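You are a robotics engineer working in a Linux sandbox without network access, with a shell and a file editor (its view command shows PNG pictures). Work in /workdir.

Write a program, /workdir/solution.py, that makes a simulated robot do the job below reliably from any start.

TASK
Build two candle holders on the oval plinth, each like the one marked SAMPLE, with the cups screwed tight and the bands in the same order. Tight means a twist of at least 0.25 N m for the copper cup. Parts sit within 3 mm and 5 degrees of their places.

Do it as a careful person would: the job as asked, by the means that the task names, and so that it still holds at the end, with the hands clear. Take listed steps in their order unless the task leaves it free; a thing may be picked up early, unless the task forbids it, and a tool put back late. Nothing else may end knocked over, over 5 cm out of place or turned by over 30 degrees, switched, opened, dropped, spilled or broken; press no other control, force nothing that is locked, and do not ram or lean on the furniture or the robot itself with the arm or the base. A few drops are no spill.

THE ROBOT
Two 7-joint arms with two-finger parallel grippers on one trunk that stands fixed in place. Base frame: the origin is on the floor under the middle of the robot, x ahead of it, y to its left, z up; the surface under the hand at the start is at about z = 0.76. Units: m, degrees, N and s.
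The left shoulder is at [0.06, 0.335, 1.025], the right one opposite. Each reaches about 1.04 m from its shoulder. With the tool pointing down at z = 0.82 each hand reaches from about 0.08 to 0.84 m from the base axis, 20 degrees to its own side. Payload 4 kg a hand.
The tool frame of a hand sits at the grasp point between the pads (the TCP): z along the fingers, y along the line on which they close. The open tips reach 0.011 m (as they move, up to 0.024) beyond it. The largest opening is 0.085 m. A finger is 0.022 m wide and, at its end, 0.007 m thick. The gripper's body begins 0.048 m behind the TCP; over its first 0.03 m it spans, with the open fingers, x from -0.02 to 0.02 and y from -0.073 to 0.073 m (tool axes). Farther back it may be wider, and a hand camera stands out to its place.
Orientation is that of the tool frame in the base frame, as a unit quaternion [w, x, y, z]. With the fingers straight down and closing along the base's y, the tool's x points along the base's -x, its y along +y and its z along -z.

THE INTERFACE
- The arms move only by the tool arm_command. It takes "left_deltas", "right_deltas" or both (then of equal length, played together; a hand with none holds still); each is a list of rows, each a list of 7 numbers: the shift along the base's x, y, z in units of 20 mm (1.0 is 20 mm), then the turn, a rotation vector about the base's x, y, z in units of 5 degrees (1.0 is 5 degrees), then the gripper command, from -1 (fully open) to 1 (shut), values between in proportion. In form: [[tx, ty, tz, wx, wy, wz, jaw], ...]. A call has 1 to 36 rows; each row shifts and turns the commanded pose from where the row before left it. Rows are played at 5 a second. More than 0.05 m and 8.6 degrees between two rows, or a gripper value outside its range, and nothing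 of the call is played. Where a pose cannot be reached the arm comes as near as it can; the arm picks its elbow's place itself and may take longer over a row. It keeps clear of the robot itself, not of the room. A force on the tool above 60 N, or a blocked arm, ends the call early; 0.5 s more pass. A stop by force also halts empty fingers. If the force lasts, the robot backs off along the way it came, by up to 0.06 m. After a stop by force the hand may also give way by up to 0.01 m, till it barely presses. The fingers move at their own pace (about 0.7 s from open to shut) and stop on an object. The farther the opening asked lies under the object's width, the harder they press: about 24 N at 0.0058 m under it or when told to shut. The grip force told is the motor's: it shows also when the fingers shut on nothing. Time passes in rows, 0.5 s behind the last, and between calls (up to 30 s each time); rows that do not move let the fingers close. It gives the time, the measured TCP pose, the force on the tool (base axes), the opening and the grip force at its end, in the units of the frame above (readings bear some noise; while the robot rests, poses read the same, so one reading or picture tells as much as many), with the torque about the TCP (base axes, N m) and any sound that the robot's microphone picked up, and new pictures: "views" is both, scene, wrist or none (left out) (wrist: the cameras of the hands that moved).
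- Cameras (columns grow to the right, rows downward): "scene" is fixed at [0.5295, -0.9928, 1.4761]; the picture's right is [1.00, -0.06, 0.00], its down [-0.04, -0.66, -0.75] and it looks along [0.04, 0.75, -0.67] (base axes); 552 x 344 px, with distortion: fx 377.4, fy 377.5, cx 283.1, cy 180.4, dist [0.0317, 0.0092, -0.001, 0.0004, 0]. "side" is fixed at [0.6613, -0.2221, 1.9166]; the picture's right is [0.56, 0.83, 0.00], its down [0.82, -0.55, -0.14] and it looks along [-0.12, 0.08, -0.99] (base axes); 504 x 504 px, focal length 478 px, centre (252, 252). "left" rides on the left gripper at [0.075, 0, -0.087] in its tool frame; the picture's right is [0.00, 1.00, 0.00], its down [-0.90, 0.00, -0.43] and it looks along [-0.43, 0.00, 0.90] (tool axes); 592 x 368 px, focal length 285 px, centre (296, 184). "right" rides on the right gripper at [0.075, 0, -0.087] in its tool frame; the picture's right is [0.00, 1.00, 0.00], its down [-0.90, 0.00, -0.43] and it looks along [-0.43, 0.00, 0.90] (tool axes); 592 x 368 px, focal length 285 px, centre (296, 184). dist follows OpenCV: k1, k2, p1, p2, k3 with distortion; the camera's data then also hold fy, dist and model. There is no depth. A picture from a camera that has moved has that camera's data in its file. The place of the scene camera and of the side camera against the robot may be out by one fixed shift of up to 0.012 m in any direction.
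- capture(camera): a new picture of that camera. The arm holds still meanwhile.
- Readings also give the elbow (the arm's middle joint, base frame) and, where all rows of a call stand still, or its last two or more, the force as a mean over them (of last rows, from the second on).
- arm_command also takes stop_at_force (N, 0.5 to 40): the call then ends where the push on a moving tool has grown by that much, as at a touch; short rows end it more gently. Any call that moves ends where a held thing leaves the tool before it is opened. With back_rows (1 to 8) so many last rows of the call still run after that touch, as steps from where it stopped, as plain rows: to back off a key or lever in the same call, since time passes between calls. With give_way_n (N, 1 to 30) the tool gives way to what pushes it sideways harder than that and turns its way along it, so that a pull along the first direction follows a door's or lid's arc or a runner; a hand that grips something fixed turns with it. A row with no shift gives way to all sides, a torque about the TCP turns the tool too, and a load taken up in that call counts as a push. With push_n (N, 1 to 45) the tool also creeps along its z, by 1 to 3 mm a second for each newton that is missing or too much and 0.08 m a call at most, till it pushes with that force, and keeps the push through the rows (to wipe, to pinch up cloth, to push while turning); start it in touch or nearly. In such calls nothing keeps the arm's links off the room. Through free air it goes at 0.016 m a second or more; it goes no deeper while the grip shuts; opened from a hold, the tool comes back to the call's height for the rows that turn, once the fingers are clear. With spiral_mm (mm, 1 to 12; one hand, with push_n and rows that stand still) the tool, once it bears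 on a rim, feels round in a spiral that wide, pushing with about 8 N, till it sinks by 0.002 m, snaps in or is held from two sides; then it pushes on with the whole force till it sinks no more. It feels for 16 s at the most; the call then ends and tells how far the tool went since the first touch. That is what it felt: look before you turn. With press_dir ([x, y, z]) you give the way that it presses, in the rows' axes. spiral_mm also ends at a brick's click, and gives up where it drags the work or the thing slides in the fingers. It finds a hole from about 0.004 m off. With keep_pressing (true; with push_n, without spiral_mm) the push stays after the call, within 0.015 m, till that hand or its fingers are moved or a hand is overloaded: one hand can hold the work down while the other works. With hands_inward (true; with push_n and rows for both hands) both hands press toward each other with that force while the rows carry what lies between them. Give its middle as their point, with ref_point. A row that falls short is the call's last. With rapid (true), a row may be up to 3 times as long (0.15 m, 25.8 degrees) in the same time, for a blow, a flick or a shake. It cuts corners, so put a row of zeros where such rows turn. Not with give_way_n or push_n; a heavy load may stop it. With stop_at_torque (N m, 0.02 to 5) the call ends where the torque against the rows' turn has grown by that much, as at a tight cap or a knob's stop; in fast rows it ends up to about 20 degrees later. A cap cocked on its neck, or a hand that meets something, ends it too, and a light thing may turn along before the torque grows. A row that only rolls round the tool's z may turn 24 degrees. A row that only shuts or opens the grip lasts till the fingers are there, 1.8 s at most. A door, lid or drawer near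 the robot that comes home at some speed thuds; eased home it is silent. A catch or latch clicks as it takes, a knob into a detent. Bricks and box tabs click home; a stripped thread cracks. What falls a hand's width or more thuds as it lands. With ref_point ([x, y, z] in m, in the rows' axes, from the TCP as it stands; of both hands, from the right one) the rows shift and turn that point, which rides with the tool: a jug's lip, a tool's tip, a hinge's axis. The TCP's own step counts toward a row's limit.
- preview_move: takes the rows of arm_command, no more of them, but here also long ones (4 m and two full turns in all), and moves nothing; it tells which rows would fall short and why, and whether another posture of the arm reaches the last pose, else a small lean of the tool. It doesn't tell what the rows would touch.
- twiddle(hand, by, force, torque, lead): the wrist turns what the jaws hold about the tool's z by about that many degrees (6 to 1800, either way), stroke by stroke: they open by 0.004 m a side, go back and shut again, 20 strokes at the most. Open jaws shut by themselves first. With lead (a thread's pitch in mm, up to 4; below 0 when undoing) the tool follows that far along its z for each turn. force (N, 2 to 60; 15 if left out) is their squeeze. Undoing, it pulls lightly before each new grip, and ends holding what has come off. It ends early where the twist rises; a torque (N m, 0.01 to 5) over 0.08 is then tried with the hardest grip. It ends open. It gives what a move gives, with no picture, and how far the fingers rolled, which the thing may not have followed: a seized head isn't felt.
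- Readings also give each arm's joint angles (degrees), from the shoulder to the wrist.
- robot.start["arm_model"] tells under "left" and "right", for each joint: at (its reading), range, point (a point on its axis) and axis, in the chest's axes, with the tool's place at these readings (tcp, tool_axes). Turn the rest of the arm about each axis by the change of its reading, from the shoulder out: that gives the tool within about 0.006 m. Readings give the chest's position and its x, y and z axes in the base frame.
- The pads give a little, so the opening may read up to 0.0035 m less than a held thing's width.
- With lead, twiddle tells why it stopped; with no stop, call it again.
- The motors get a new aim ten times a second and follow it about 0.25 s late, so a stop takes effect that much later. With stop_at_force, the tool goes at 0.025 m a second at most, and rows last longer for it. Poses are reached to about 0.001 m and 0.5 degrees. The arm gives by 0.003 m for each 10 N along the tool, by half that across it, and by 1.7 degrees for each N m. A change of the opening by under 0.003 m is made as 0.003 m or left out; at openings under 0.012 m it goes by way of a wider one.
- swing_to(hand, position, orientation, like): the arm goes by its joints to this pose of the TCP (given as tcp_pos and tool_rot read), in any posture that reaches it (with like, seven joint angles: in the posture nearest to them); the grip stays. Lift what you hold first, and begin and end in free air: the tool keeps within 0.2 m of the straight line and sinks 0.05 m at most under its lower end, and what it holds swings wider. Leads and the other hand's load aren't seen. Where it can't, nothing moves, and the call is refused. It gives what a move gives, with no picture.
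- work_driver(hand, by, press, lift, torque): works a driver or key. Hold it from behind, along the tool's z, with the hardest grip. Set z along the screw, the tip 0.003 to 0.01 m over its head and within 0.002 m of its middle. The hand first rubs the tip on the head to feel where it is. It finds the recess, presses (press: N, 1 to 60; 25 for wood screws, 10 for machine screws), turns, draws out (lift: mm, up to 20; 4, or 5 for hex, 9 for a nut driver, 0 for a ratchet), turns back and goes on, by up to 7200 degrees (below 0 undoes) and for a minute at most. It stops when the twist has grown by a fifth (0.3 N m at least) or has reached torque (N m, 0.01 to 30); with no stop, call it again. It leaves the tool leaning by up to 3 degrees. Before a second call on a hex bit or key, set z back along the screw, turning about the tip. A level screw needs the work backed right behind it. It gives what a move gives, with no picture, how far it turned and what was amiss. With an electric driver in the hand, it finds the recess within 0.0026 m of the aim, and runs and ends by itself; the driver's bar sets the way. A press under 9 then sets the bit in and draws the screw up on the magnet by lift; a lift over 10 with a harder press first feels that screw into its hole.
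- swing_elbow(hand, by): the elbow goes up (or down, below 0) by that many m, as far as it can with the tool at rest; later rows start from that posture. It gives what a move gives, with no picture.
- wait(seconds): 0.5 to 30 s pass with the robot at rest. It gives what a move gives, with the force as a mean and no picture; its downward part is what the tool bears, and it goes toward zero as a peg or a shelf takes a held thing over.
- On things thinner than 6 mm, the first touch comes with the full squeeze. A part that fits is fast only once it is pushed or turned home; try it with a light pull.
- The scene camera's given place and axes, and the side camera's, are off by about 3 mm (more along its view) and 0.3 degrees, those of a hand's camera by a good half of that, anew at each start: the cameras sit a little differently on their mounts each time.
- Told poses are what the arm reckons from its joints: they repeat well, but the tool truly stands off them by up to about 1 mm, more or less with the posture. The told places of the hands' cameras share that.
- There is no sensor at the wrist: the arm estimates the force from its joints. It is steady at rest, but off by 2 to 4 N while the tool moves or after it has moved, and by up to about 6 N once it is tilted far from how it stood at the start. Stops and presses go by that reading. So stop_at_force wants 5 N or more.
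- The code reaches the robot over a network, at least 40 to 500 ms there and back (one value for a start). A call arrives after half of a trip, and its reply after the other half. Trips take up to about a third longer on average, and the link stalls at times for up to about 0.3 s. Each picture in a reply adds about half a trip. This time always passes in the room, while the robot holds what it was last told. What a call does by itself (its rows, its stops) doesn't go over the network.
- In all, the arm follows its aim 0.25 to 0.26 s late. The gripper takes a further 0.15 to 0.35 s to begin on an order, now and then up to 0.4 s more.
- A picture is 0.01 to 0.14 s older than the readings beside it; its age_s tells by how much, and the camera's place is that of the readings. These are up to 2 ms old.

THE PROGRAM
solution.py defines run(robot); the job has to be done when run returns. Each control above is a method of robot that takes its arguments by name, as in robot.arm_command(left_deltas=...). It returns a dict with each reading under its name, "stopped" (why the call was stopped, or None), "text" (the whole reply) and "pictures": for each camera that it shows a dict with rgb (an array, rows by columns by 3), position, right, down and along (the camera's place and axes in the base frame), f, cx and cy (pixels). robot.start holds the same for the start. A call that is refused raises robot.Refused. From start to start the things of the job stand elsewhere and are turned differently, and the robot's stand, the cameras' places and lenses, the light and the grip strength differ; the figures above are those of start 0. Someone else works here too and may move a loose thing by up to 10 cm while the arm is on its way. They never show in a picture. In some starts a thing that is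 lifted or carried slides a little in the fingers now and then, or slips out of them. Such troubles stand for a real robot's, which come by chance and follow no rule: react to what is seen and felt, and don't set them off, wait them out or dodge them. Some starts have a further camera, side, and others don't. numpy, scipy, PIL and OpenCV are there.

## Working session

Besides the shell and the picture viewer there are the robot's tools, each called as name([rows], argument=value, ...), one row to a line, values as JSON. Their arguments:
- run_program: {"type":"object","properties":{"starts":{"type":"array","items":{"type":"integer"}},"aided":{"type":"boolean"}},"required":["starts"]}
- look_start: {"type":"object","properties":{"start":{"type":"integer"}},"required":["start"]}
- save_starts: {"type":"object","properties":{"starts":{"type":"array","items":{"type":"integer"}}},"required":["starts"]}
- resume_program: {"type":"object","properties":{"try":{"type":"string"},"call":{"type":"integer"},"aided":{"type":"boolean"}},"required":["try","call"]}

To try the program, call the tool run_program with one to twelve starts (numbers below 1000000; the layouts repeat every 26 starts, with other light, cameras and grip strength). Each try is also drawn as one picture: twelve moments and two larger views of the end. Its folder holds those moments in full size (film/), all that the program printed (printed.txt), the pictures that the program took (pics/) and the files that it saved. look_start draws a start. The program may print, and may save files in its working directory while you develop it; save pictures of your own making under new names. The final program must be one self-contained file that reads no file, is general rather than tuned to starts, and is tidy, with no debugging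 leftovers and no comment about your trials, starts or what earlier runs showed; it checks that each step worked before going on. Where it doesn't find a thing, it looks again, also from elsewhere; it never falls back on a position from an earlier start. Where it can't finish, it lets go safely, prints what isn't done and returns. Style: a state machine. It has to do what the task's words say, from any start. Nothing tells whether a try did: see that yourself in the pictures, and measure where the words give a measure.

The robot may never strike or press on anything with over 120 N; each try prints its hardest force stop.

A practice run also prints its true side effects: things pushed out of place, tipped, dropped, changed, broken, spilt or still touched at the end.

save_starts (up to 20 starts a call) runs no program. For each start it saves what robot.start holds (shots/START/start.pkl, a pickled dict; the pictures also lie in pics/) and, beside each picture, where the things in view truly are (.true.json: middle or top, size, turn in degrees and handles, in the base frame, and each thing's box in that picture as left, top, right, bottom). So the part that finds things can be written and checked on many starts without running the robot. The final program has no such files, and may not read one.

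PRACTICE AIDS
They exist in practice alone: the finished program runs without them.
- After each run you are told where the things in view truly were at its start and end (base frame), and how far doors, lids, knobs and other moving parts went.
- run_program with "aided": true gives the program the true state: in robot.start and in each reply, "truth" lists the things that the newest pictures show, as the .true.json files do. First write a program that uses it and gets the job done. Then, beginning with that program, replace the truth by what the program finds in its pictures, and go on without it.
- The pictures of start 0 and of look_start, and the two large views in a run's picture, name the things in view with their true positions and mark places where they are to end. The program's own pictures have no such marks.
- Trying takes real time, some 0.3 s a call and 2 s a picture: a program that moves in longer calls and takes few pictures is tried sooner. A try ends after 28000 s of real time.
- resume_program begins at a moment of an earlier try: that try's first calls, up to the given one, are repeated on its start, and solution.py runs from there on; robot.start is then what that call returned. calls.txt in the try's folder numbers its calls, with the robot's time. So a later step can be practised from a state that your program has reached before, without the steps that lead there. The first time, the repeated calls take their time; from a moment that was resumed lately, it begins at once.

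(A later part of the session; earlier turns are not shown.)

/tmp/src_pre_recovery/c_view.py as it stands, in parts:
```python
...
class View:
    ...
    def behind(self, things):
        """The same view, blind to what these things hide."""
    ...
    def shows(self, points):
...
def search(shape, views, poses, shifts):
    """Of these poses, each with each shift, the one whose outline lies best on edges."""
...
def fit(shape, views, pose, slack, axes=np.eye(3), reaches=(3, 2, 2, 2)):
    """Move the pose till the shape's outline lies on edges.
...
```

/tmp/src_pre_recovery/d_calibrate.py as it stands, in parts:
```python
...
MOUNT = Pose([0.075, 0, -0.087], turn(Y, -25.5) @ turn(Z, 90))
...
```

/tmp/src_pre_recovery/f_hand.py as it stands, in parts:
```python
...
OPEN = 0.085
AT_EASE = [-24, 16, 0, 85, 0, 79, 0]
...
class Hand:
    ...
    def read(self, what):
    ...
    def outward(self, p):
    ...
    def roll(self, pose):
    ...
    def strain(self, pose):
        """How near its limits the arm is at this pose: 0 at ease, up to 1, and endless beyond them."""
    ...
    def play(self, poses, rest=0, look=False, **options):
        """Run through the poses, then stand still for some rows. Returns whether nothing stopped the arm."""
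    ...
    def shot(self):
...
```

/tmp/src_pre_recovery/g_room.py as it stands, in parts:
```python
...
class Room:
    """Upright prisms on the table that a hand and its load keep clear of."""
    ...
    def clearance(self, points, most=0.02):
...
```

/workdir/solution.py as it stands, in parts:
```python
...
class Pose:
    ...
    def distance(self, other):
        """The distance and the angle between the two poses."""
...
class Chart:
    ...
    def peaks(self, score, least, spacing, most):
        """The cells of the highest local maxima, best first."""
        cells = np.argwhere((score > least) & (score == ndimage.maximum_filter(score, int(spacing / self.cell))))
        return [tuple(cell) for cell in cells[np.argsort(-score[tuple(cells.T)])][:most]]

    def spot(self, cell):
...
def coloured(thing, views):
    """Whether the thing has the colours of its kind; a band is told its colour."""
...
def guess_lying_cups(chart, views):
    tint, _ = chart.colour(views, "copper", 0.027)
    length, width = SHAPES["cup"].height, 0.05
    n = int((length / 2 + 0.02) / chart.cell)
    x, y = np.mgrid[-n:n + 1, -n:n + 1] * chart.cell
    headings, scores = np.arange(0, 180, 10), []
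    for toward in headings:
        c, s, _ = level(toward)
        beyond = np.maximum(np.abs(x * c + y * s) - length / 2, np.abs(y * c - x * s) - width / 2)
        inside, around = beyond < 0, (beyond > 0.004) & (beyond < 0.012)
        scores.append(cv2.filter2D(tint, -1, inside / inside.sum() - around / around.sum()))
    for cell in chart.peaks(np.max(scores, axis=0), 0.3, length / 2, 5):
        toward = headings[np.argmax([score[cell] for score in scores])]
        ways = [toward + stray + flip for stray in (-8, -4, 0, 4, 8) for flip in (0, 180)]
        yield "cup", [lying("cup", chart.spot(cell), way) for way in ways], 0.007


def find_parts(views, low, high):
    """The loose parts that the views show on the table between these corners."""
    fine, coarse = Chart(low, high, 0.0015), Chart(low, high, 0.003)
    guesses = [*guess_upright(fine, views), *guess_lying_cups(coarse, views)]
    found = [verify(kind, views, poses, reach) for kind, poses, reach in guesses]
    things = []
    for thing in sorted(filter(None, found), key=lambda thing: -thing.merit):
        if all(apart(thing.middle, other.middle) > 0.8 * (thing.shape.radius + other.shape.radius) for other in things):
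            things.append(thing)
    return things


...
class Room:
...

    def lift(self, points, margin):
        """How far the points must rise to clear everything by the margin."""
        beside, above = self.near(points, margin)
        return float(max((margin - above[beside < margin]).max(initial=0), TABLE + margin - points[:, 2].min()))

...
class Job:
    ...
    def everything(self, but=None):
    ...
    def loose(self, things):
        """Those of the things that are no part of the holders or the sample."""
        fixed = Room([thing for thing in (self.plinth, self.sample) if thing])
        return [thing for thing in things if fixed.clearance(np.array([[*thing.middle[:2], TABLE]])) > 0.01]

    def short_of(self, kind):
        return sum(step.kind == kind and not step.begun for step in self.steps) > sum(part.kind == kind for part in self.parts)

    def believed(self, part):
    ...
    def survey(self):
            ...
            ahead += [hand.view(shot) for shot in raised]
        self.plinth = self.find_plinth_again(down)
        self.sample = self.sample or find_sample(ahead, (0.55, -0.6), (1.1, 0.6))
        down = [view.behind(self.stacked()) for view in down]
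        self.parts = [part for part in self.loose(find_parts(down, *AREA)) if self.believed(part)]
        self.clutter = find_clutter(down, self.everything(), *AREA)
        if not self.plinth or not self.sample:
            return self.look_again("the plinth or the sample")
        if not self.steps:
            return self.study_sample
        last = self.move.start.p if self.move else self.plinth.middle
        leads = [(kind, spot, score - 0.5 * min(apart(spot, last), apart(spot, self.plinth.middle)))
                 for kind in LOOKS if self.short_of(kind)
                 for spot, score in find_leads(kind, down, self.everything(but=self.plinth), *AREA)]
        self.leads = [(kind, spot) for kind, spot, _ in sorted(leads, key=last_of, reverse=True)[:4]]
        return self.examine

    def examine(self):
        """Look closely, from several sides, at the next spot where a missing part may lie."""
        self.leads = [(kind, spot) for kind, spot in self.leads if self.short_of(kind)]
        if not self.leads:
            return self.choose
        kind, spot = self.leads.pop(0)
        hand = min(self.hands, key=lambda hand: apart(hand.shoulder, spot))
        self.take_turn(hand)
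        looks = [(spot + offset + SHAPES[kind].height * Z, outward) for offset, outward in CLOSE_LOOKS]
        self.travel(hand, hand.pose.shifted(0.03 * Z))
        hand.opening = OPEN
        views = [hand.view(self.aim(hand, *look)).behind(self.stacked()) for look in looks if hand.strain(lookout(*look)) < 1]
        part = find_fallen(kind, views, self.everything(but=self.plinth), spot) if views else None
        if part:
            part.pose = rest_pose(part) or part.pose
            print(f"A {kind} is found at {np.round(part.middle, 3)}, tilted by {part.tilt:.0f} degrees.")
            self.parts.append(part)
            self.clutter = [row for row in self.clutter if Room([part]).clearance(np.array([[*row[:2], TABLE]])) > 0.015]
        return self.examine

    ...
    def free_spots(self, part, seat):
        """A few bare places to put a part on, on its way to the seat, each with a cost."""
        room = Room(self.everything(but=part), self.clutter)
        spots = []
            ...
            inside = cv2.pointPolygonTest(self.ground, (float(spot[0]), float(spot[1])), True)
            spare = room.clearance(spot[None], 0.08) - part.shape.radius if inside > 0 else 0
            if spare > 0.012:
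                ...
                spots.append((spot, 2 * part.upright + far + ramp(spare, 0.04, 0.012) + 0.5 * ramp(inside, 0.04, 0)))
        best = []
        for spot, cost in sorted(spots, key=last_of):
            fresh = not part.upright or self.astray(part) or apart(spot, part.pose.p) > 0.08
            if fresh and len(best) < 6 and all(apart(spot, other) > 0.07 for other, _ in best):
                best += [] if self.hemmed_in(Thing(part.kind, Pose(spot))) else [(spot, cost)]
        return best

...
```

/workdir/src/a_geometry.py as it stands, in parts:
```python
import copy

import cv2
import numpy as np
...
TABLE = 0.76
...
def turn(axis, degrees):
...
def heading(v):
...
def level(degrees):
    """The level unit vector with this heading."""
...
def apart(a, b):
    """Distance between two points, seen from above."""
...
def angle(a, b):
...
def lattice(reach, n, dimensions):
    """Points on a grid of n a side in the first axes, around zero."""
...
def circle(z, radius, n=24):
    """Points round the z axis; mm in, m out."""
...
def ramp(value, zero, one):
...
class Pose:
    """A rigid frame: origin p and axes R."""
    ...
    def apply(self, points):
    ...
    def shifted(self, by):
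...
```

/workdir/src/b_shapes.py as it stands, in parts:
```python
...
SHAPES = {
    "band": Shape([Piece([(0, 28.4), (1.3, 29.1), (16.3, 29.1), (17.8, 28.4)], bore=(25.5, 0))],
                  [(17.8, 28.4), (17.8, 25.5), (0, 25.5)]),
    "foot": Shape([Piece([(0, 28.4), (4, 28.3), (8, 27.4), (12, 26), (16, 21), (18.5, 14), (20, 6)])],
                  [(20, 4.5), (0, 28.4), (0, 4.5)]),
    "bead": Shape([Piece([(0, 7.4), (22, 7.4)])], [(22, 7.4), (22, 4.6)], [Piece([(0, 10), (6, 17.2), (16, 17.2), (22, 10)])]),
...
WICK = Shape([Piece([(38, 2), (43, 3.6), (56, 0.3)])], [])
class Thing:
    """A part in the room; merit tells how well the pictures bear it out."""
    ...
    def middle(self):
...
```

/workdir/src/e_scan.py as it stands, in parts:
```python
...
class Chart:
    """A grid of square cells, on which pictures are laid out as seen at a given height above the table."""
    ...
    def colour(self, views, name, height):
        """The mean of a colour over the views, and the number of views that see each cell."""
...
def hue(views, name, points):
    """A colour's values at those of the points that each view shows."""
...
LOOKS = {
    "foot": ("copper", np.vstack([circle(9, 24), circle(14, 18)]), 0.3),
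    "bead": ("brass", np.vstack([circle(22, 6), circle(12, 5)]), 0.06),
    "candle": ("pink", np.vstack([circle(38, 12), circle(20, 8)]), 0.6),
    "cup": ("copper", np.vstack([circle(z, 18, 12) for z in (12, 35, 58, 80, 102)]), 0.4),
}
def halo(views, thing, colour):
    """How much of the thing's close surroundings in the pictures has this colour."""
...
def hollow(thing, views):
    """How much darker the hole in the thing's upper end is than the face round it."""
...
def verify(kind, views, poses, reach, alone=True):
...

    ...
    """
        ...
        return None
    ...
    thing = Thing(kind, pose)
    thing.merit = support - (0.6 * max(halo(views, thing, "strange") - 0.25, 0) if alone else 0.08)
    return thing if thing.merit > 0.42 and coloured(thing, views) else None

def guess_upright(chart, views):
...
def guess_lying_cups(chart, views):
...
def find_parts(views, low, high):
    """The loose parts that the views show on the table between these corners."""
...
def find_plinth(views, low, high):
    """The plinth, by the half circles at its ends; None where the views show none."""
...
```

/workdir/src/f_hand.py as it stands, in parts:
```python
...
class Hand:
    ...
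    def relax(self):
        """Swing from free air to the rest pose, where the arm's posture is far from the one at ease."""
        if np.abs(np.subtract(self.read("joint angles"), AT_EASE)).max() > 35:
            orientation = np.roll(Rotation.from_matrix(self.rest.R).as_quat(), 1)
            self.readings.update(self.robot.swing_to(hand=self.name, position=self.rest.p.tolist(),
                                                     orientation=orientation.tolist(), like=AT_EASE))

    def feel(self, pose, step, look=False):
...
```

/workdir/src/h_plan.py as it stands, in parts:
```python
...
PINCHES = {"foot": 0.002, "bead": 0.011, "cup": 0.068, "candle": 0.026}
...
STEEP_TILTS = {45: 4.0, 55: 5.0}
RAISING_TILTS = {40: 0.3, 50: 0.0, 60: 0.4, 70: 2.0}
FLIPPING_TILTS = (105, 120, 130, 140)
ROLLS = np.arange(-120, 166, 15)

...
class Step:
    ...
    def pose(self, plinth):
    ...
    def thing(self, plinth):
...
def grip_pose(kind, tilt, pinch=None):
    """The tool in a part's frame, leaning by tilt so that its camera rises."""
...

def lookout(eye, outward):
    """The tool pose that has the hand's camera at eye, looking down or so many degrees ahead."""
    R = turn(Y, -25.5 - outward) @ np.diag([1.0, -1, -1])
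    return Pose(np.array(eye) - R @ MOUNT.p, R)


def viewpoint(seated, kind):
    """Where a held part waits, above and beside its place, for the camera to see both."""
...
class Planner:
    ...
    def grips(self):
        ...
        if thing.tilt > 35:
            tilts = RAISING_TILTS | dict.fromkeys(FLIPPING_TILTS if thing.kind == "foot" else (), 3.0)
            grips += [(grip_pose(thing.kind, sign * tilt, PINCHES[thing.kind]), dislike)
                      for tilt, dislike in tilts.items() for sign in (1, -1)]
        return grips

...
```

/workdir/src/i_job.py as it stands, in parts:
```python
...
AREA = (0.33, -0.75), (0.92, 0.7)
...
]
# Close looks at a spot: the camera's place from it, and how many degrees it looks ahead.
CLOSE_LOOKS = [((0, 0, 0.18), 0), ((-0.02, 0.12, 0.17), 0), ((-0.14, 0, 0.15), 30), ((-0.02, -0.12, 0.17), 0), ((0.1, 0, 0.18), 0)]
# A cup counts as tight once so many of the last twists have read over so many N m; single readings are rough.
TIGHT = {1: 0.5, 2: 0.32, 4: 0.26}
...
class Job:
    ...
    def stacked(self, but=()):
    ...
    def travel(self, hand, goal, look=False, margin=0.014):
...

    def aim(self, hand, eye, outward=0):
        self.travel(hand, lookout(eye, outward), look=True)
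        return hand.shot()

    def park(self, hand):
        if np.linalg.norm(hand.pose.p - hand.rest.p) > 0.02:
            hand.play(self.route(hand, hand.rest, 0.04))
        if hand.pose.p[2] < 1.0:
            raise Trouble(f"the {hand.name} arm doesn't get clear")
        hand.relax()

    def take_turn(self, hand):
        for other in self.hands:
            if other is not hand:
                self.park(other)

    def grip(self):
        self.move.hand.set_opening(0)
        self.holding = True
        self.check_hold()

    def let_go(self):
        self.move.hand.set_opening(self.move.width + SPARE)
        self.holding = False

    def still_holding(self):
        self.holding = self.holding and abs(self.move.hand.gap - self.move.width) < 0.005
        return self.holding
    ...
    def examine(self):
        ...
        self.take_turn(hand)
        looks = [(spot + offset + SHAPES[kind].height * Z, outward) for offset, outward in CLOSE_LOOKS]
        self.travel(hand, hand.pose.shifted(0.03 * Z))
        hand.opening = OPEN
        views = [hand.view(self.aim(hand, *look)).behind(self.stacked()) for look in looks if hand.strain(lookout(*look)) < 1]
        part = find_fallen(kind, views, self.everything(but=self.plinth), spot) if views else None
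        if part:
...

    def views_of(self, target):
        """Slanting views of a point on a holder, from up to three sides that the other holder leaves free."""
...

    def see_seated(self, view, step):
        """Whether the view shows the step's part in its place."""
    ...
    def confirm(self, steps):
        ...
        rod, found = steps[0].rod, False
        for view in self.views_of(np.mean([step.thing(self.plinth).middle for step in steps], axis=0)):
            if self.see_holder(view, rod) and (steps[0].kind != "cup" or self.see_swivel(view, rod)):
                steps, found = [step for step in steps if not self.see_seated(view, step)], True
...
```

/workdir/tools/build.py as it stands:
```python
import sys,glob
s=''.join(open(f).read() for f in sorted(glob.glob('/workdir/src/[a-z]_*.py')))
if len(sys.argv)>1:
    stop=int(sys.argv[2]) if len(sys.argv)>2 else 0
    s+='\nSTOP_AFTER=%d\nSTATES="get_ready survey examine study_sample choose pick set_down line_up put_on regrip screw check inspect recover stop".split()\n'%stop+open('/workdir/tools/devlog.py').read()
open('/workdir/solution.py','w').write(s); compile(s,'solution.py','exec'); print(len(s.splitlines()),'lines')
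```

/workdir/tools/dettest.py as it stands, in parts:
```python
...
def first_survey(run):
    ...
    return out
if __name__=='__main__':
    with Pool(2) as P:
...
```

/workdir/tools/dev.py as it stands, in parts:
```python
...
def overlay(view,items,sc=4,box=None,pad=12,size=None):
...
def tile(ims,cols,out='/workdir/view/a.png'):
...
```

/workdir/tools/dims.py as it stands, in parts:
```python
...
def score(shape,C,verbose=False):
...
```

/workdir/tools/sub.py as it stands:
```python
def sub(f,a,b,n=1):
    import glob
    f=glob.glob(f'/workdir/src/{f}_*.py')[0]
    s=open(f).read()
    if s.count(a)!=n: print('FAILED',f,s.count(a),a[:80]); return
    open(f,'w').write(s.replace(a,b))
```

```bash
cd /workdir && cat > /tmp/ed.py <<'EOF'
exec(open('/workdir/tools/sub.py').read())
sub('h','''FLIPPING_TILTS = (105, 120, 130, 140)
''','''FLIPPING_TILTS = {105: 3.0, 120: 3.0, 130: 3.5, 140: 4.0, -105: 3.5, -120: 5.0, -130: 8.0}
''')
sub('h','''RAISING_TILTS = {40: 0.3, 50: 0.0, 60: 0.4, 70: 2.0}''','''RAISING_TILTS = {sign * tilt: cost for tilt, cost in {40: 0.3, 50: 0.0, 60: 0.4, 70: 2.0}.items() for sign in (1, -1)}''')
sub('h','''            tilts = RAISING_TILTS | dict.fromkeys(FLIPPING_TILTS if thing.kind == "foot" else (), 3.0)
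            grips += [(grip_pose(thing.kind, sign * tilt, PINCHES[thing.kind]), dislike)
                      for tilt, dislike in tilts.items() for sign in (1, -1)]
''','''            tilts = RAISING_TILTS | (FLIPPING_TILTS if thing.kind == "foot" else {})
            grips += [(grip_pose(thing.kind, tilt, PINCHES[thing.kind]), dislike) for tilt, dislike in tilts.items()]
''')
sub('h','''def lookout(eye, outward):
    """The tool pose that has the hand's camera at eye, looking down or so many degrees ahead."""
    R = turn(Y, -25.5 - outward) @ np.diag([1.0, -1, -1])
    return Pose(np.array(eye) - R @ MOUNT.p, R)


''','')
sub('i','''    def aim(self, hand, eye, outward=0):
        self.travel(hand, lookout(eye, outward), look=True)
        return hand.shot()
''','''    def aim(self, hand, eye, outward=0):
        """Put the hand's camera at eye, looking down or so many degrees ahead, and take a picture."""
        R = turn(Y, -25.5 - outward) @ np.diag([1.0, -1, -1])
        self.travel(hand, Pose(np.array(eye) - R @ MOUNT.p, R), look=True)
        return hand.shot()

    def views_of(self, hand, target, distance, slant, spacing):
        """Views of a point, with the tool leaning by slant, from sides that lie so many degrees apart.

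        The sides from which the farther holder doesn't hide it come first.
        """
        other = max((self.plinth.pose.apply(X * 0.055 * rod) for rod in (-1, 1)), key=lambda p: apart(p, target))
        choices = []
        for yaw in hand.outward(target) - hand.side * ROLLS:
            R = turn(Z, yaw) @ turn(Y, slant) @ np.diag([1.0, -1, -1])
            tool = Pose(target - R @ (MOUNT.p + distance * MOUNT.axis), R)
            hidden = ramp(angle(level(yaw), (other - target) * [1, 1, 0]), 70, 40)
            choices.append((tool, hand.strain(tool) + 3 * hidden + abs(hand.roll(tool) - hand.roll(hand.pose)) / 200))
        self.travel(hand, hand.pose.shifted(0.01 * Z))
        hand.opening = OPEN
        used = []
        for tool, cost in sorted(choices, key=last_of):
            if cost < np.inf and all(angle(tool.R[:, 1], side) > spacing for side in used):
                used.append(tool.R[:, 1])
                self.travel(hand, tool, look=True)
                yield hand.view()
''')
s=open('/workdir/src/i_job.py').read()
i=s.index('    def views_of(self, target):'); j=s.index('    def see_seated(')
s=s[:i]+s[j:]
i=s.index('# Close looks at a spot'); j=s.index('# A cup counts as tight')
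s=s[:i]+s[j:]
open('/workdir/src/i_job.py','w').write(s)
sub('i','''        for view in self.views_of(np.mean([step.thing(self.plinth).middle for step in steps], axis=0)):
''','''        target = np.mean([step.thing(self.plinth).middle for step in steps], axis=0)
        for view in islice(self.views_of(self.move.hand, target, 0.23, 19.5, 40), 3):
''')
sub('a','import copy\n','import copy\nfrom itertools import islice\n')
sub('i','''        looks = [(spot + offset + SHAPES[kind].height * Z, outward) for offset, outward in CLOSE_LOOKS]
        self.travel(hand, hand.pose.shifted(0.03 * Z))
        hand.opening = OPEN
        views = [hand.view(self.aim(hand, *look)).behind(self.stacked()) for look in looks if hand.strain(lookout(*look)) < 1]
''','''        tall = [self.sample, *self.stacked()]
        views = [view.behind(tall) for view in self.views_of(hand, spot + 0.02 * Z, 0.18 + SHAPES[kind].height, 0, 65)]
''')
sub('f','''        if np.abs(np.subtract(self.read("joint angles"), AT_EASE)).max() > 35:
            orientation = np.roll(Rotation.from_matrix(self.rest.R).as_quat(), 1)
            self.readings.update(self.robot.swing_to(hand=self.name, position=self.rest.p.tolist(),
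                                                     orientation=orientation.tolist(), like=AT_EASE))
''','''        orientation = np.roll(Rotation.from_matrix(self.rest.R).as_quat(), 1).tolist()
        for _ in range(4):
            if np.abs(np.subtract(self.read("joint angles"), AT_EASE)).max() < 35:
                return
            try:
                self.readings.update(self.robot.swing_to(hand=self.name, position=self.rest.p.tolist(),
                                                         orientation=orientation, like=AT_EASE))
            except self.robot.Refused:
                self.play([self.pose.shifted(0.03 * Z)])
''')
EOF
python3 /tmp/ed.py; sed -n 1,25p tools/dettest.py | cut -c1-200
```

```text
# dettest.py kind runs... : candidates of a kind in the first survey of each run vs truth
exec(open('/workdir/tools/dev.py').read())
from multiprocessing import Pool
cv2.setNumThreads(1)
def first_survey(run):
    if run.startswith('012'): return survey(int(run.split('start')[1]))
    L,get=runviews(run); calls=[]
    for e in L:
        if e['what']=='view':
            if e['state']!='survey': break
            if Pose(*e['cam']).axis[2]<-0.98: calls.append(e['call'])
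    T={}
    for e in L:
        if e['what']=='truth' and e['call']<=max(calls):
            for t in e['truth']: T[(t['name'],tuple(np.round(t['centre'],2)))]=t
    return [get(c) for c in calls],list(T.values())
def job(run):
    V,T=first_survey(run); out=[]
    for kind,poses,reach in guess_upright(Chart(*AREA,0.0015),V):
        if kind!='bead': continue
        global coloured
        keep=coloured; coloured=lambda t,v:True
        t=verify(kind,V,poses,reach); coloured=keep
        if t:
            vs=[v for v in V if v.shows(t.pose.apply(t.shape.cloud)).mean()>0.3]
```

```bash
cd /workdir && cat > tools/surv.py <<'EOF'
exec(open('/workdir/tools/dettest.py').read().split('def job(')[0])
def job(run):
    try: V,T=first_survey(run)
    except Exception as e: return run+' ERR '+repr(e)[:60]
    P=find_parts(V,*AREA); pl=find_plinth(V,*AREA); out=[]
    if pl: P=[p for p in P if Room([pl]).clearance(np.array([[*p.middle[:2],TABLE]]))>0.01]
    else: out.append('NOPLINTH')
    for kind,n in (('foot',2),('bead',2),('cup',2),('candle',2),('band',8)):
        Q=sorted((p for p in P if p.kind==kind),key=lambda p:-p.merit)
        tr=[t for t in T if kind in t['name']]
        miss=[t['centre'][:2] for t in tr if not any(apart(t['centre'],p.middle)<0.012 for p in Q[:n])]
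        if len(Q)!=n or miss: out.append('%s n=%d miss %s extra %s'%(kind,len(Q),miss,[(np.round(p.middle[:2],2).tolist(),round(p.merit,2)) for p in Q if not any(apart(t['centre'],p.middle)<0.012 for t in tr)]))
    return run+' '+' | '.join(out)+'  min '+' '.join('%s %.2f'%(k,min([p.merit for p in sorted([p for p in P if p.kind==k],key=lambda p:-p.merit)[:n]] or [0])) for k,n in (('foot',2),('bead',2),('cup',2),('candle',2),('band',8)))
if __name__=='__main__':
    with Pool(2) as p:
        for r in p.imap(job,sys.argv[1:]): print(r,flush=True)
EOF
cd runs; ls -d 012_* | wc -l; cd ..; time python3 tools/surv.py $(cd runs; ls -d 012_* 018_* 022_* 023_* 024_* 025_*) | cut -c1-230
```

```text
8
012_start1   min foot 0.69 bead 0.57 cup 0.62 candle 0.80 band 0.65
012_start13   min foot 0.78 bead 0.54 cup 0.66 candle 0.82 band 0.68
012_start17   min foot 0.84 bead 0.60 cup 0.67 candle 0.90 band 0.69
012_start19   min foot 0.78 bead 0.56 cup 0.68 candle 0.80 band 0.59
012_start2   min foot 0.80 bead 0.62 cup 0.68 candle 0.81 band 0.67
012_start21   min foot 0.85 bead 0.56 cup 0.72 candle 0.88 band 0.72
012_start24   min foot 0.83 bead 0.66 cup 0.73 candle 0.83 band 0.65
012_start4   min foot 0.75 bead 0.57 cup 0.67 candle 0.78 band 0.65
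018_start30 ERR ValueError('max() iterable argument is empty')
018_start32   min foot 0.73 bead 0.53 cup 0.72 candle 0.77 band 0.64
018_start37   min foot 0.67 bead 0.46 cup 0.59 candle 0.88 band 0.56
018_start41   min foot 0.71 bead 0.64 cup 0.60 candle 0.72 band 0.66
018_start46 bead n=1 miss [[0.507, 0.007]] extra []  min foot 0.88 bead 0.58 cup 0.70 candle 0.79 band 0.70
022_start29   min foot 0.80 bead 0.57 cup 0.70 candle 0.79 band 0.62
022_start30   min foot 0.90 bead 0.62 cup 0.72 candle 0.82 band 0.73
022_start33 band n=9 miss [] extra [([0.81, -0.39], 0.47)]  min foot 0.78 bead 0.57 cup 0.71 candle 0.88 band 0.72
022_start42   min foot 0.78 bead 0.67 cup 0.64 candle 0.73 band 0.62
022_start49 foot n=3 miss [] extra [([0.83, -0.11], 0.43)]  min foot 0.73 bead 0.62 cup 0.59 candle 0.68 band 0.54
022_start60 foot n=3 miss [] extra [([0.75, 0.41], 0.44)]  min foot 0.84 bead 0.65 cup 0.69 candle 0.87 band 0.59
023_start57 foot n=3 miss [] extra [([0.65, -0.39], 0.45)] | cup n=1 miss [[0.726, 0.209]] extra [([0.69, -0.36], 0.73)]  min foot 0.82 bead 0.60 cup 0.73 candle 0.83 band 0.67
023_start61 cup n=1 miss [[0.695, 0.234]] extra [([0.72, -0.36], 0.84)]  min foot 0.83 bead 0.63 cup 0.84 candle 0.85 band 0.66
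023_start62   min foot 0.74 bead 0.64 cup 0.56 candle 0.74 band 0.69
023_start64   min foot 0.84 bead 0.59 cup 0.74 candle 0.84 band 0.70
024_start66 foot n=3 miss [] extra [([0.68, -0.4], 0.46)]  min foot 0.84 bead 0.58 cup 0.69 candle 0.89 band 0.68
024_start69   min foot 0.81 bead 0.55 cup 0.67 candle 0.88 band 0.64
024_start70   min foot 0.81 bead 0.53 cup 0.71 candle 0.83 band 0.67
025_start52 band n=9 miss [] extra [([0.81, -0.44], 0.43)]  min foot 0.67 bead 0.50 cup 0.68 candle 0.84 band 0.73
025_start92   min foot 0.78 bead 0.49 cup 0.67 candle 0.86 band 0.66
025_start95 foot n=3 miss [] extra [([0.66, 0.2], 0.43)]  min foot 0.79 bead 0.53 cup 0.69 candle 0.80 band 0.65
025_start96   min foot 0.78 bead 0.59 cup 0.65 candle 0.80 band 0.66
real	1m2.606s
user	1m54.035s
sys	0m2.836s
```

```bash
cd /workdir && cat > /tmp/d4.py <<'EOF'
exec(open('/workdir/tools/dettest.py').read().split('def job(')[0])
ims=[]
for run,kind,c in [('018_start46','bead',(0.507,0.007)),('023_start57','cup',(0.726,0.209)),('023_start61','cup',(0.695,0.234))]:
    V,T=first_survey(run); print(run,[t for t in T if apart(t['centre'],c)<0.01][:1])
    print(open(f'runs/{run}/trace.txt').read().split('parts ')[1].split('\n')[0].count("'%s'"%kind))
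    G=[*guess_upright(Chart(*AREA,0.0015),V),*guess_lying_cups(Chart(*AREA,0.003),V)]
    for k,poses,reach in G:
        if k==kind and apart(Thing(k,poses[0]).middle,c)<0.04:
            sh=SHAPES[k]; vs=[v for v in V if v.shows(poses[0].apply(sh.cloud)).mean()>0.3]
            p=search(sh,vs,poses,lattice(reach,2*int(reach/0.001)+1,2)); p,s=fit(sh,vs,p,(3,3,0.5,0,0,4)); t=Thing(k,p,merit=s)
            print('  ',k,t.middle,'sup %.2f halo %.2f'%(s,halo(vs,t,'strange')),'col',hue(vs,LOOKS[k][0],p.apply(LOOKS[k][1])).mean(),'hollow',hollow(t,vs),'tint',hue(vs,'brass',p.apply(circle(11,14))).mean(),heading(p.axis))
            ims+=[overlay(v,[(sh,p)],size=230,pad=15) for v in vs[:2]]
    else:
        vs=[v for v in V if v.shows(np.array([[*c,0.78]]))[0]]; ims+=[overlay(v,[(WICK,Pose([*c,0.74]))],size=230,pad=55) for v in vs[:1]]
tile(ims,7)
EOF
python3 /tmp/d4.py
```

```text
018_start46 [{'name': 'crystal bead', 'centre': [0.507, 0.007, 0.771], 'size': [0.036, 0.034, 0.022], 'yaw': -7.0, 'tilt': 0, 'foot_top_z': [0.76, 0.782]}]
1
   bead [0.506  0.0079 0.771 ] sup 0.40 halo 0.00 col 0.790509 hollow 0.6221929 tint 0.019839011 0.0
023_start57 [{'name': 'copper cup', 'centre': [0.726, 0.209, 0.787], 'size': [0.057, 0.057, 0.113], 'yaw': -156.0, 'tilt': 93, 'foot_top_z': [0.756, 0.819]}]
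1
023_start61 [{'name': 'copper cup', 'centre': [0.695, 0.234, 0.787], 'size': [0.057, 0.057, 0.113], 'yaw': 177.0, 'tilt': 93, 'foot_top_z': [0.756, 0.819]}]
1
```

View /workdir/view/a.png

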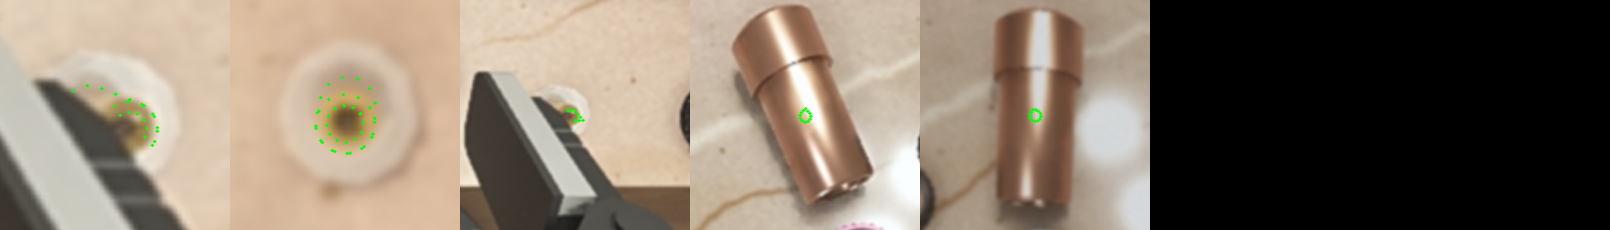

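```bash
cd /workdir && cat > /tmp/d5.py <<'EOF'
exec(open('/workdir/tools/dettest.py').read().split('def job(')[0])
ims=[]
for run,c in [('023_start57',(0.726,0.209)),('023_start61',(0.695,0.234))]:
    V,T=first_survey(run); ch=Chart(*AREA,0.003)
    print([np.round(Thing('cup',p[0]).middle[:2],2).tolist() for k,p,r in guess_lying_cups(ch,V)],[np.round(v.white) if hasattr(v,'white') else v.entry['white'].round() for v in V[::2]])
    tint,_=ch.colour(V,'copper',0.027); ims.append(cv2.cvtColor((tint[::-1,::-1]*255).astype(np.uint8),cv2.COLOR_GRAY2BGR))
tile(ims,2)
EOF
python3 /tmp/d5.py
```

```text
[[0.69, -0.36], [0.8, 0.69], [0.8, 0.68], [0.8, 0.69], [0.8, 0.7]] [array([204., 186., 166.]), array([199., 173., 149.]), array([199., 173., 149.])]
[[0.71, -0.36], [0.79, 0.69], [0.79, 0.7], [0.79, 0.69], [0.79, 0.69]] [array([178., 159., 138.]), array([185., 166., 144.]), array([185., 166., 144.])]
```

```bash
cd /workdir && cat > /tmp/ed.py <<'EOF'
exec(open('/workdir/tools/sub.py').read())
sub('e','''        return [tuple(cell) for cell in cells[np.argsort(-score[tuple(cells.T)])][:most]]
''','''        best = []
        for cell in cells[np.argsort(-score[tuple(cells.T)])]:
            if len(best) < most and all(apart(cell, other) * self.cell > spacing / 2 for other in best):
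                best.append(tuple(cell))
        return best
''')
sub('e','0.3, length / 2, 5):','0.3, length / 2, 10):')
sub('e','''        if all(apart(thing.middle, other.middle) > 0.8 * (thing.shape.radius + other.shape.radius) for other in things):
''','''        if Room(things).distance(thing.middle) > 0.6 * thing.shape.radius:
''')
sub('g','''    def lift(self, points, margin):''','''    def distance(self, point):
        """How much bare table there is round the point, up to 0.08."""
        return self.clearance(np.array([[*point[:2], TABLE]]), 0.08)

    def lift(self, points, margin):''')
sub('i','fixed.clearance(np.array([[*thing.middle[:2], TABLE]])) > 0.01','fixed.distance(thing.middle) > 0.01')
sub('i','Room([part]).clearance(np.array([[*row[:2], TABLE]])) > 0.015','Room([part]).distance(row) > 0.015')
sub('i','room.clearance(spot[None], 0.08) - part','room.distance(spot) - part')
sub('i','''        return sum(step.kind == kind and not step.begun for step in self.steps) > sum(part.kind == kind for part in self.parts)
''','''        return sum(thing.kind == kind for thing in self.everything()) < 2
''')
sub('i','''        if not self.steps:
            return self.study_sample
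        last =''','''        last =''')
sub('i','''        if not self.leads:
            return self.choose
''','''        if not self.leads:
            return self.choose if self.steps else self.study_sample
''')
EOF
python3 /tmp/ed.py; python3 tools/surv.py $(cd runs; ls -d 012_* 018_* 022_* 023_* 024_* 025_*) | cut -c1-230 | grep "n=\|NOPL"
python3 tools/build.py dev && cat tools/exp_drop.py >> solution.py && echo 'DROPS={"foot":1,"bead":1,"cup":1,"candle":2}' >> solution.py
```

```text
018_start46 bead n=1 miss [[0.507, 0.007]] extra []  min foot 0.88 bead 0.58 cup 0.70 candle 0.79 band 0.70
022_start29 cup n=3 miss [] extra [([0.54, -0.46], 0.7), ([0.41, -0.59], 0.43)]  min foot 0.80 bead 0.57 cup 0.70 candle 0.79 band 0.62
022_start33 band n=9 miss [] extra [([0.81, -0.39], 0.47)]  min foot 0.78 bead 0.57 cup 0.71 candle 0.88 band 0.72
022_start49 foot n=3 miss [] extra [([0.83, -0.11], 0.43)]  min foot 0.73 bead 0.62 cup 0.59 candle 0.68 band 0.54
022_start60 foot n=3 miss [] extra [([0.75, 0.41], 0.44)]  min foot 0.84 bead 0.65 cup 0.69 candle 0.87 band 0.59
024_start66 foot n=3 miss [] extra [([0.68, -0.4], 0.46)]  min foot 0.84 bead 0.58 cup 0.69 candle 0.89 band 0.68
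025_start52 band n=9 miss [] extra [([0.81, -0.44], 0.43)]  min foot 0.67 bead 0.50 cup 0.68 candle 0.84 band 0.73
1833 lines
```

```bash
cd /workdir && cat > /tmp/ed.py <<'EOF'
exec(open('/workdir/tools/sub.py').read())
sub('e','''    thing.merit = support - (0.6 * max(halo(views, thing, "strange") - 0.25, 0) if alone else 0.08)
    return thing if thing.merit > 0.42 and coloured(thing, views) else None''','''    thing.merit = support - 0.6 * alone * max(halo(views, thing, "strange") - 0.25, 0)
    return thing if thing.merit > (0.42 if kind in ("bead", "plinth") else 0.49) and coloured(thing, views) else None''')
EOF
python3 /tmp/ed.py; grep -h "fit pick" runs/02[2345]*/trace.txt | awk '{print $3, $NF}' | sort -k1,1 -k2,2n | awk '{a[$1]=a[$1]" "$2} END{for(k in a) print k, substr(a[k],1,110)}'; python3 tools/build.py dev && cat tools/exp_drop.py >> solution.py && echo 'DROPS={"foot":1,"bead":1,"cup":1,"candle":2}' >> solution.py
```

```text
foot  0.20 0.23 0.23 0.34 0.36 0.37 0.39 0.43 0.46 0.50 0.55 0.58 0.59 0.59 0.59 0.61 0.68 0.69 0.70 0.70 0.71 0.72
candle  0.80 0.81 0.81 0.84 0.84 0.85 0.85 0.86 0.88 0.88 0.88 0.88 0.88 0.89 0.89 0.89 0.89 0.90 0.90 0.90 0.90 0.90
bead  0.47 0.61 0.62 0.64 0.71 0.73 0.79 0.79 0.79 0.80 0.80 0.80 0.81 0.81 0.82 0.83 0.83 0.83 0.84 0.84 0.84 0.84
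cup  0.66 0.69 0.70 0.73 0.73 0.73 0.73 0.73 0.74 0.74 0.75 0.76 0.76 0.77 0.78 0.78 0.79 0.80 0.80 0.80 0.80 0.80
band  0.20 0.21 0.64 0.67 0.67 0.68 0.69 0.70 0.71 0.71 0.71 0.72 0.72 0.73 0.73 0.74 0.74 0.74 0.75 0.75 0.76 0.76
1833 lines
```

run_program(starts=[71,73,74,76], aided=true)

```text
start 71: the program ran to its end; ended at 1705 s after 539 calls; force stops 0; side effects: ch bead a on the floor; picture: runs/026_start71/film.png
truly, at the start (base frame, m): oval plinth middle [0.729, -0.03, 0.794], turned -94.0 degrees; domed foot middle [0.642, 0.174, 0.77], turned 142.0 degrees; crystal bead middle [0.609, -0.038, 0.771], turned 0.0 degrees; silver rhinestone band middle [0.541, 0.224, 0.769], turned 59.0 degrees; black rhinestone band middle [0.752, 0.12, 0.769], turned -90.0 degrees; pink rhinestone band middle [0.747, 0.23, 0.769], turned -145.0 degrees; silver rhinestone band middle [0.686, 0.344, 0.769], turned -155.0 degrees; pink flameless candle middle [0.585, 0.033, 0.788], turned -80.0 degrees; domed foot middle [0.66, -0.421, 0.77], turned -143.0 degrees; crystal bead middle [0.544, -0.341, 0.771], turned 45.0 degrees; silver rhinestone band middle [0.638, -0.292, 0.769], turned -166.0 degrees; black rhinestone band middle [0.567, -0.202, 0.769], turned -85.0 degrees; pink rhinestone band middle [0.728, -0.184, 0.769], turned -105.0 degrees; silver rhinestone band middle [0.754, -0.425, 0.769], turned -14.0 degrees; pink flameless candle middle [0.639, -0.191, 0.788], turned -102.0 degrees; copper cup middle [0.582, 0.362, 0.787], turned 81.0 degrees
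truly, at the end (base frame, m): oval plinth middle [0.718, -0.023, 0.794], turned -109.0 degrees; domed foot middle [0.737, 0.03, 0.786], turned 151.0 degrees; silver rhinestone band middle [0.737, 0.03, 0.917], turned 86.0 degrees; black rhinestone band middle [0.736, 0.03, 0.881], turned -54.0 degrees; pink rhinestone band middle [0.736, 0.029, 0.899], turned -154.0 degrees; silver rhinestone band middle [0.737, 0.03, 0.863], turned 144.0 degrees; pink flameless candle middle [0.539, 0.397, 0.777], turned 125.0 degrees; domed foot middle [0.7, -0.075, 0.786], turned -93.0 degrees; crystal bead middle [0.736, 0.029, 0.807], turned -93.0 degrees; silver rhinestone band middle [0.638, -0.292, 0.769], turned -166.0 degrees; black rhinestone band middle [0.567, -0.202, 0.769], turned -85.0 degrees; pink rhinestone band middle [0.728, -0.184, 0.769], turned -105.0 degrees; silver rhinestone band middle [0.754, -0.425, 0.769], turned -14.0 degrees; pink flameless candle middle [0.737, 0.03, 0.943], turned -111.0 degrees; copper cup middle [0.736, 0.03, 0.874], turned 29.0 degrees; copper cup middle [0.763, -0.274, 0.816], turned -99.0 degrees
The sample's bands, from below: ['silver', 'black', 'pink', 'silver']
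line_up: DROPPED foot at call 26, [0.693 0.045 0.843]
A foot is found at [0.608 0.073 0.77 ], tilted by 180 degrees.
   merit 0.80 truth [([0.608, 0.073, 0.77], 180)]
set_down: the left arm was stopped: stopped in row 5 (left hand): the held thing left the tool; the commanded pose is now the measured one
A foot is found at [0.582 0.08  0.77 ], tilted by 179 degrees.
   merit 0.80 truth []
A foot is found at [0.621 0.146 0.77 ], tilted by 0 degrees.
   merit 0.81 truth [([0.622, 0.146, 0.77], 0)]
line_up: DROPPED bead at call 130, [0.693 0.044 0.843]
line_up: DROPPED cup at call 181, [0.681 0.052 0.85 ]
A cup is found at [0.572 0.125 0.787], tilted by 93 degrees.
   merit 0.74 truth [([0.573, 0.125, 0.787], 93)]
The cup is tight after 1619 degrees, with a twist of 0.55 N m.
line_up: DROPPED candle at call 412, [0.639 0.041 0.869]
A candle is found at [0.603 0.035 0.779], tilted by 0 degrees.
   merit 0.88 truth [([0.603, 0.035, 0.788], 0)]
line_up: DROPPED candle at call 439, [0.656 0.043 0.904]
A candle is found at [0.532 0.392 0.777], tilted by 90 degrees.
   merit 0.76 truth [([0.539, 0.397, 0.777], 90)]
A candle is found at [0.532 0.392 0.777], tilted by 90 degrees.
   merit 0.74 truth [([0.539, 0.397, 0.777], 90)]
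A candle is found at [0.532 0.392 0.777], tilted by 90 degrees.
   merit 0.74 truth [([0.539, 0.397, 0.777], 90)]
A candle is found at [0.532 0.392 0.777], tilted by 90 degrees.
   merit 0.75 truth [([0.539, 0.397, 0.777], 90)]
Can't find a bead that can be taken.
left: ['bead'] 7 troubles 0

start 73: the program ran to its end; ended at 1915 s after 578 calls; force stops 0; side effects: ch candle a on the floor; ch candle b on the floor; picture: runs/026_start73/film.png
truly, at the start (base frame, m): oval plinth middle [0.61, -0.115, 0.794], turned -92.0 degrees; domed foot middle [0.621, 0.17, 0.77], turned 20.0 degrees; crystal bead middle [0.509, -0.018, 0.771], turned -36.0 degrees; silver rhinestone band middle [0.6, 0.367, 0.769], turned -144.0 degrees; black rhinestone band middle [0.618, 0.033, 0.769], turned -91.0 degrees; pink rhinestone band middle [0.502, 0.14, 0.769], turned -154.0 degrees; silver rhinestone band middle [0.489, 0.357, 0.769], turned -141.0 degrees; pink flameless candle middle [0.494, -0.107, 0.788], turned 25.0 degrees; domed foot middle [0.637, -0.323, 0.77], turned 79.0 degrees; crystal bead middle [0.541, -0.271, 0.771], turned 36.0 degrees; silver rhinestone band middle [0.455, -0.386, 0.769], turned -76.0 degrees; black rhinestone band middle [0.553, -0.491, 0.769], turned 69.0 degrees; pink rhinestone band middle [0.505, -0.184, 0.769], turned 0.0 degrees; silver rhinestone band middle [0.458, -0.475, 0.769], turned -9.0 degrees; pink flameless candle middle [0.469, -0.279, 0.788], turned 73.0 degrees; copper cup middle [0.55, 0.248, 0.787], turned -175.0 degrees
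truly, at the end (base frame, m): oval plinth middle [0.611, -0.114, 0.794], turned -92.0 degrees; domed foot middle [0.613, -0.059, 0.786], turned 21.0 degrees; crystal bead middle [0.614, -0.059, 0.807], turned -76.0 degrees; silver rhinestone band middle [0.613, -0.058, 0.863], turned 122.0 degrees; black rhinestone band middle [0.613, -0.059, 0.881], turned 158.0 degrees; pink rhinestone band middle [0.614, -0.058, 0.899], turned -128.0 degrees; silver rhinestone band middle [0.614, -0.059, 0.917], turned 91.0 degrees; pink flameless candle middle [0.353, 0.077, 0.028], turned -7.0 degrees; domed foot middle [0.609, -0.169, 0.786], turned 139.0 degrees; crystal bead middle [0.61, -0.169, 0.807], turned 114.0 degrees; silver rhinestone band middle [0.609, -0.17, 0.917], turned -60.0 degrees; black rhinestone band middle [0.609, -0.17, 0.881], turned 116.0 degrees; pink rhinestone band middle [0.61, -0.171, 0.899], turned -112.0 degrees; silver rhinestone band middle [0.61, -0.17, 0.863], turned 60.0 degrees; pink flameless candle middle [0.287, 0.115, 0.017], turned 21.0 degrees; copper cup middle [0.613, -0.058, 0.874], turned 142.0 degrees
The sample's bands, from below: ['silver', 'black', 'pink', 'silver']
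line_up: DROPPED foot at call 26, [ 0.576 -0.033  0.843]
A foot is found at [ 0.569 -0.02   0.782], tilted by 22 degrees.
   merit 0.61 truth [([0.568, -0.022, 0.78], 24)]
line_up: DROPPED bead at call 99, [ 0.573 -0.078  0.843]
A bead is found at [ 0.573 -0.083  0.788], tilted by 1 degrees.
   merit 0.86 truth [([0.573, -0.083, 0.787], 0)]
line_up: DROPPED cup at call 169, [ 0.57  -0.096  0.851]
A cup is found at [ 0.439 -0.142  0.787], tilted by 93 degrees.
   merit 0.80 truth [([0.55, 0.248, 0.787], 93)]
The cup is tight after 1486 degrees, with a twist of 0.54 N m.
The pink band is not where it was.
The pink band is not where it was.
The cup is tight after 1477 degrees, with a twist of 0.65 N m.
line_up: DROPPED candle at call 448, [ 0.493 -0.232  0.83 ]
A candle is found at [ 0.47  -0.23   0.777], tilted by 90 degrees.
   merit 0.75 truth [([0.463, -0.226, 0.777], 90)]
line_up: DROPPED candle at call 495, [0.569 0.017 0.885]
Can't find a candle that can be taken.
left: ['candle'] 2 troubles 2

start 74: the program ran to its end; ended at 1915 s after 473 calls; force stops 0; side effects: ch bead a on the floor; ch cup b on the floor; ch band1 b on the floor; picture: runs/026_start74/film.png
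truly, at the start (base frame, m): oval plinth middle [0.69, -0.095, 0.794], turned -90.0 degrees; domed foot middle [0.556, 0.344, 0.77], turned -99.0 degrees; crystal bead middle [0.717, 0.046, 0.771], turned -21.0 degrees; silver rhinestone band middle [0.562, 0.033, 0.769], turned -131.0 degrees; black rhinestone band middle [0.596, -0.124, 0.769], turned -97.0 degrees; pink rhinestone band middle [0.615, 0.222, 0.769], turned 68.0 degrees; silver rhinestone band middle [0.677, 0.354, 0.769], turned -163.0 degrees; pink flameless candle middle [0.666, 0.115, 0.788], turned 157.0 degrees; domed foot middle [0.553, -0.35, 0.77], turned 154.0 degrees; crystal bead middle [0.768, -0.156, 0.771], turned -80.0 degrees; silver rhinestone band middle [0.743, -0.454, 0.769], turned 11.0 degrees; black rhinestone band middle [0.579, -0.251, 0.769], turned 34.0 degrees; pink rhinestone band middle [0.701, -0.264, 0.769], turned -71.0 degrees; silver rhinestone band middle [0.575, -0.468, 0.769], turned 43.0 degrees; pink flameless candle middle [0.682, -0.338, 0.788], turned 161.0 degrees; copper cup middle [0.757, 0.232, 0.787], turned 119.0 degrees
truly, at the end (base frame, m): oval plinth middle [0.704, -0.097, 0.794], turned -100.0 degrees; domed foot middle [0.713, -0.043, 0.786], turned -4.0 degrees; crystal bead middle [0.391, -0.034, 0.011], turned -161.0 degrees; silver rhinestone band middle [0.562, 0.033, 0.769], turned -131.0 degrees; black rhinestone band middle [0.694, -0.153, 0.881], turned -117.0 degrees; pink rhinestone band middle [0.615, 0.222, 0.769], turned 68.0 degrees; silver rhinestone band middle [0.677, 0.354, 0.769], turned -163.0 degrees; pink flameless candle middle [0.694, -0.153, 0.943], turned 145.0 degrees; domed foot middle [0.694, -0.152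, 0.786], turned -12.0 degrees; crystal bead middle [0.694, -0.152, 0.807], turned -161.0 degrees; silver rhinestone band middle [0.694, -0.153, 0.917], turned 44.0 degrees; black rhinestone band middle [-0.014, -0.296, 0.009], turned -176.0 degrees; pink rhinestone band middle [0.695, -0.152, 0.899], turned -99.0 degrees; silver rhinestone band middle [0.694, -0.153, 0.863], turned 9.0 degrees; pink flameless candle middle [0.656, -0.288, 0.777], turned 164.0 degrees; copper cup middle [0.694, -0.153, 0.874], turned 170.0 degrees
The sample's bands, from below: ['silver', 'black', 'pink', 'silver']
line_up: DROPPED foot at call 26, [ 0.646 -0.164  0.844]
A foot is found at [ 0.586 -0.153  0.771], tilted by 180 degrees.
   merit 0.87 truth [([0.585, -0.152, 0.77], 180)]
A foot is found at [ 0.618 -0.416  0.77 ], tilted by 0 degrees.
   merit 0.82 truth [([0.617, -0.415, 0.77], 0)]
line_up: DROPPED bead at call 102, [ 0.646 -0.162  0.842]
A bead is found at [ 0.545 -0.216  0.779], tilted by 93 degrees.
   merit 0.82 truth [([0.544, -0.215, 0.777], 90)]
line_up: DROPPED cup at call 142, [ 0.678 -0.219  0.839]
The cup is tight after 1480 degrees, with a twist of 0.38 N m.
line_up: DROPPED candle at call 304, [ 0.674 -0.293  0.804]
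A candle is found at [ 0.666 -0.295  0.779], tilted by 0 degrees.
   merit 0.92 truth [([0.666, -0.294, 0.788], 0)]
line_up: DROPPED candle at call 342, [ 0.66  -0.254  0.843]
A candle is found at [ 0.658 -0.281  0.777], tilted by 90 degrees.
   merit 0.79 truth [([0.656, -0.288, 0.777], 90)]
A candle is found at [ 0.658 -0.281  0.777], tilted by 90 degrees.
   merit 0.79 truth [([0.656, -0.288, 0.777], 90)]
A candle is found at [ 0.659 -0.281  0.777], tilted by 90 degrees.
   merit 0.77 truth [([0.656, -0.288, 0.777], 90)]
A candle is found at [ 0.659 -0.281  0.777], tilted by 90 degrees.
   merit 0.77 truth [([0.656, -0.288, 0.777], 90)]
Can't find a bead that can be taken.
left: ['bead'] 7 troubles 0

start 76: the program ran to its end; ended at 1600 s after 475 calls; force stops 0; side effects: none; picture: runs/026_start76/film.png
truly, at the start (base frame, m): oval plinth middle [0.64, -0.045, 0.794], turned -90.0 degrees; domed foot middle [0.572, 0.181, 0.77], turned 84.0 degrees; crystal bead middle [0.696, 0.111, 0.771], turned 154.0 degrees; silver rhinestone band middle [0.574, 0.321, 0.769], turned 101.0 degrees; black rhinestone band middle [0.694, 0.229, 0.769], turned -167.0 degrees; pink rhinestone band middle [0.506, 0.094, 0.769], turned 102.0 degrees; silver rhinestone band middle [0.627, 0.418, 0.769], turned 127.0 degrees; pink flameless candle middle [0.503, 0.238, 0.788], turned 9.0 degrees; domed foot middle [0.617, -0.309, 0.77], turned -54.0 degrees; crystal bead middle [0.623, -0.215, 0.771], turned 151.0 degrees; silver rhinestone band middle [0.697, -0.192, 0.769], turned -179.0 degrees; black rhinestone band middle [0.477, -0.132, 0.769], turned -66.0 degrees; pink rhinestone band middle [0.524, -0.339, 0.769], turned 96.0 degrees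; silver rhinestone band middle [0.537, -0.429, 0.769], turned 16.0 degrees; pink flameless candle middle [0.692, -0.444, 0.788], turned -77.0 degrees; copper cup middle [0.529, -0.011, 0.787], turned -177.0 degrees
truly, at the end (base frame, m): oval plinth middle [0.641, -0.045, 0.794], turned -90.0 degrees; domed foot middle [0.641, 0.011, 0.786], turned 70.0 degrees; crystal bead middle [0.64, 0.011, 0.807], turned 140.0 degrees; silver rhinestone band middle [0.574, 0.321, 0.769], turned 101.0 degrees; black rhinestone band middle [0.64, -0.101, 0.881], turned -173.0 degrees; pink rhinestone band middle [0.501, 0.09, 0.769], turned 103.0 degrees; silver rhinestone band middle [0.641, 0.011, 0.863], turned 39.0 degrees; pink flameless candle middle [0.573, 0.093, 0.777], turned 104.0 degrees; domed foot middle [0.641, -0.101, 0.786], turned -38.0 degrees; crystal bead middle [0.641, -0.1, 0.807], turned -71.0 degrees; silver rhinestone band middle [0.64, -0.102, 0.917], turned -156.0 degrees; black rhinestone band middle [0.093, -0.17, 0.055], turned -145.0 degrees; pink rhinestone band middle [0.641, -0.101, 0.899], turned 114.0 degrees; silver rhinestone band middle [0.641, -0.101, 0.863], turned 83.0 degrees; pink flameless candle middle [0.712, -0.123, 0.777], turned 35.0 degrees; copper cup middle [0.641, 0.011, 0.874], turned -142.0 degrees
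The sample's bands, from below: ['silver', 'black', 'pink', 'silver']
line_up: DROPPED foot at call 25, [ 0.599 -0.116  0.843]
A foot is found at [ 0.591 -0.118  0.783], tilted by 28 degrees.
   merit 0.76 truth [([0.591, -0.117, 0.782], 29)]
line_up: DROPPED bead at call 97, [ 0.603 -0.142  0.812]
A bead is found at [ 0.497 -0.06   0.771], tilted by 0 degrees.
   merit 0.71 truth [([0.497, -0.059, 0.771], 0)]
line_up: DROPPED cup at call 180, [ 0.597 -0.118  0.85 ]
A cup is found at [ 0.528 -0.301  0.787], tilted by 93 degrees.
   merit 0.67 truth []
The cup is tight after 1476 degrees, with a twist of 0.43 N m.
The cup is tight after 1476 degrees, with a twist of 0.45 N m.
line_up: DROPPED candle at call 421, [ 0.62  -0.19   0.903]
A candle is found at [ 0.716 -0.13   0.777], tilted by 90 degrees.
   merit 0.69 truth []
line_up: DROPPED candle at call 445, [0.544 0.098 0.794]
A candle is found at [ 0.716 -0.13   0.777], tilted by 90 degrees.
   merit 0.73 truth [([0.712, -0.123, 0.777], 90)]
examine: the right arm doesn't get clear
recover: the right arm fell short
recover: the right arm fell short
recover: the right arm fell short
recover: the right arm fell short
recover: the right arm fell short
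recover: the right arm fell short
left: ['black band'] 5 troubles 9
```

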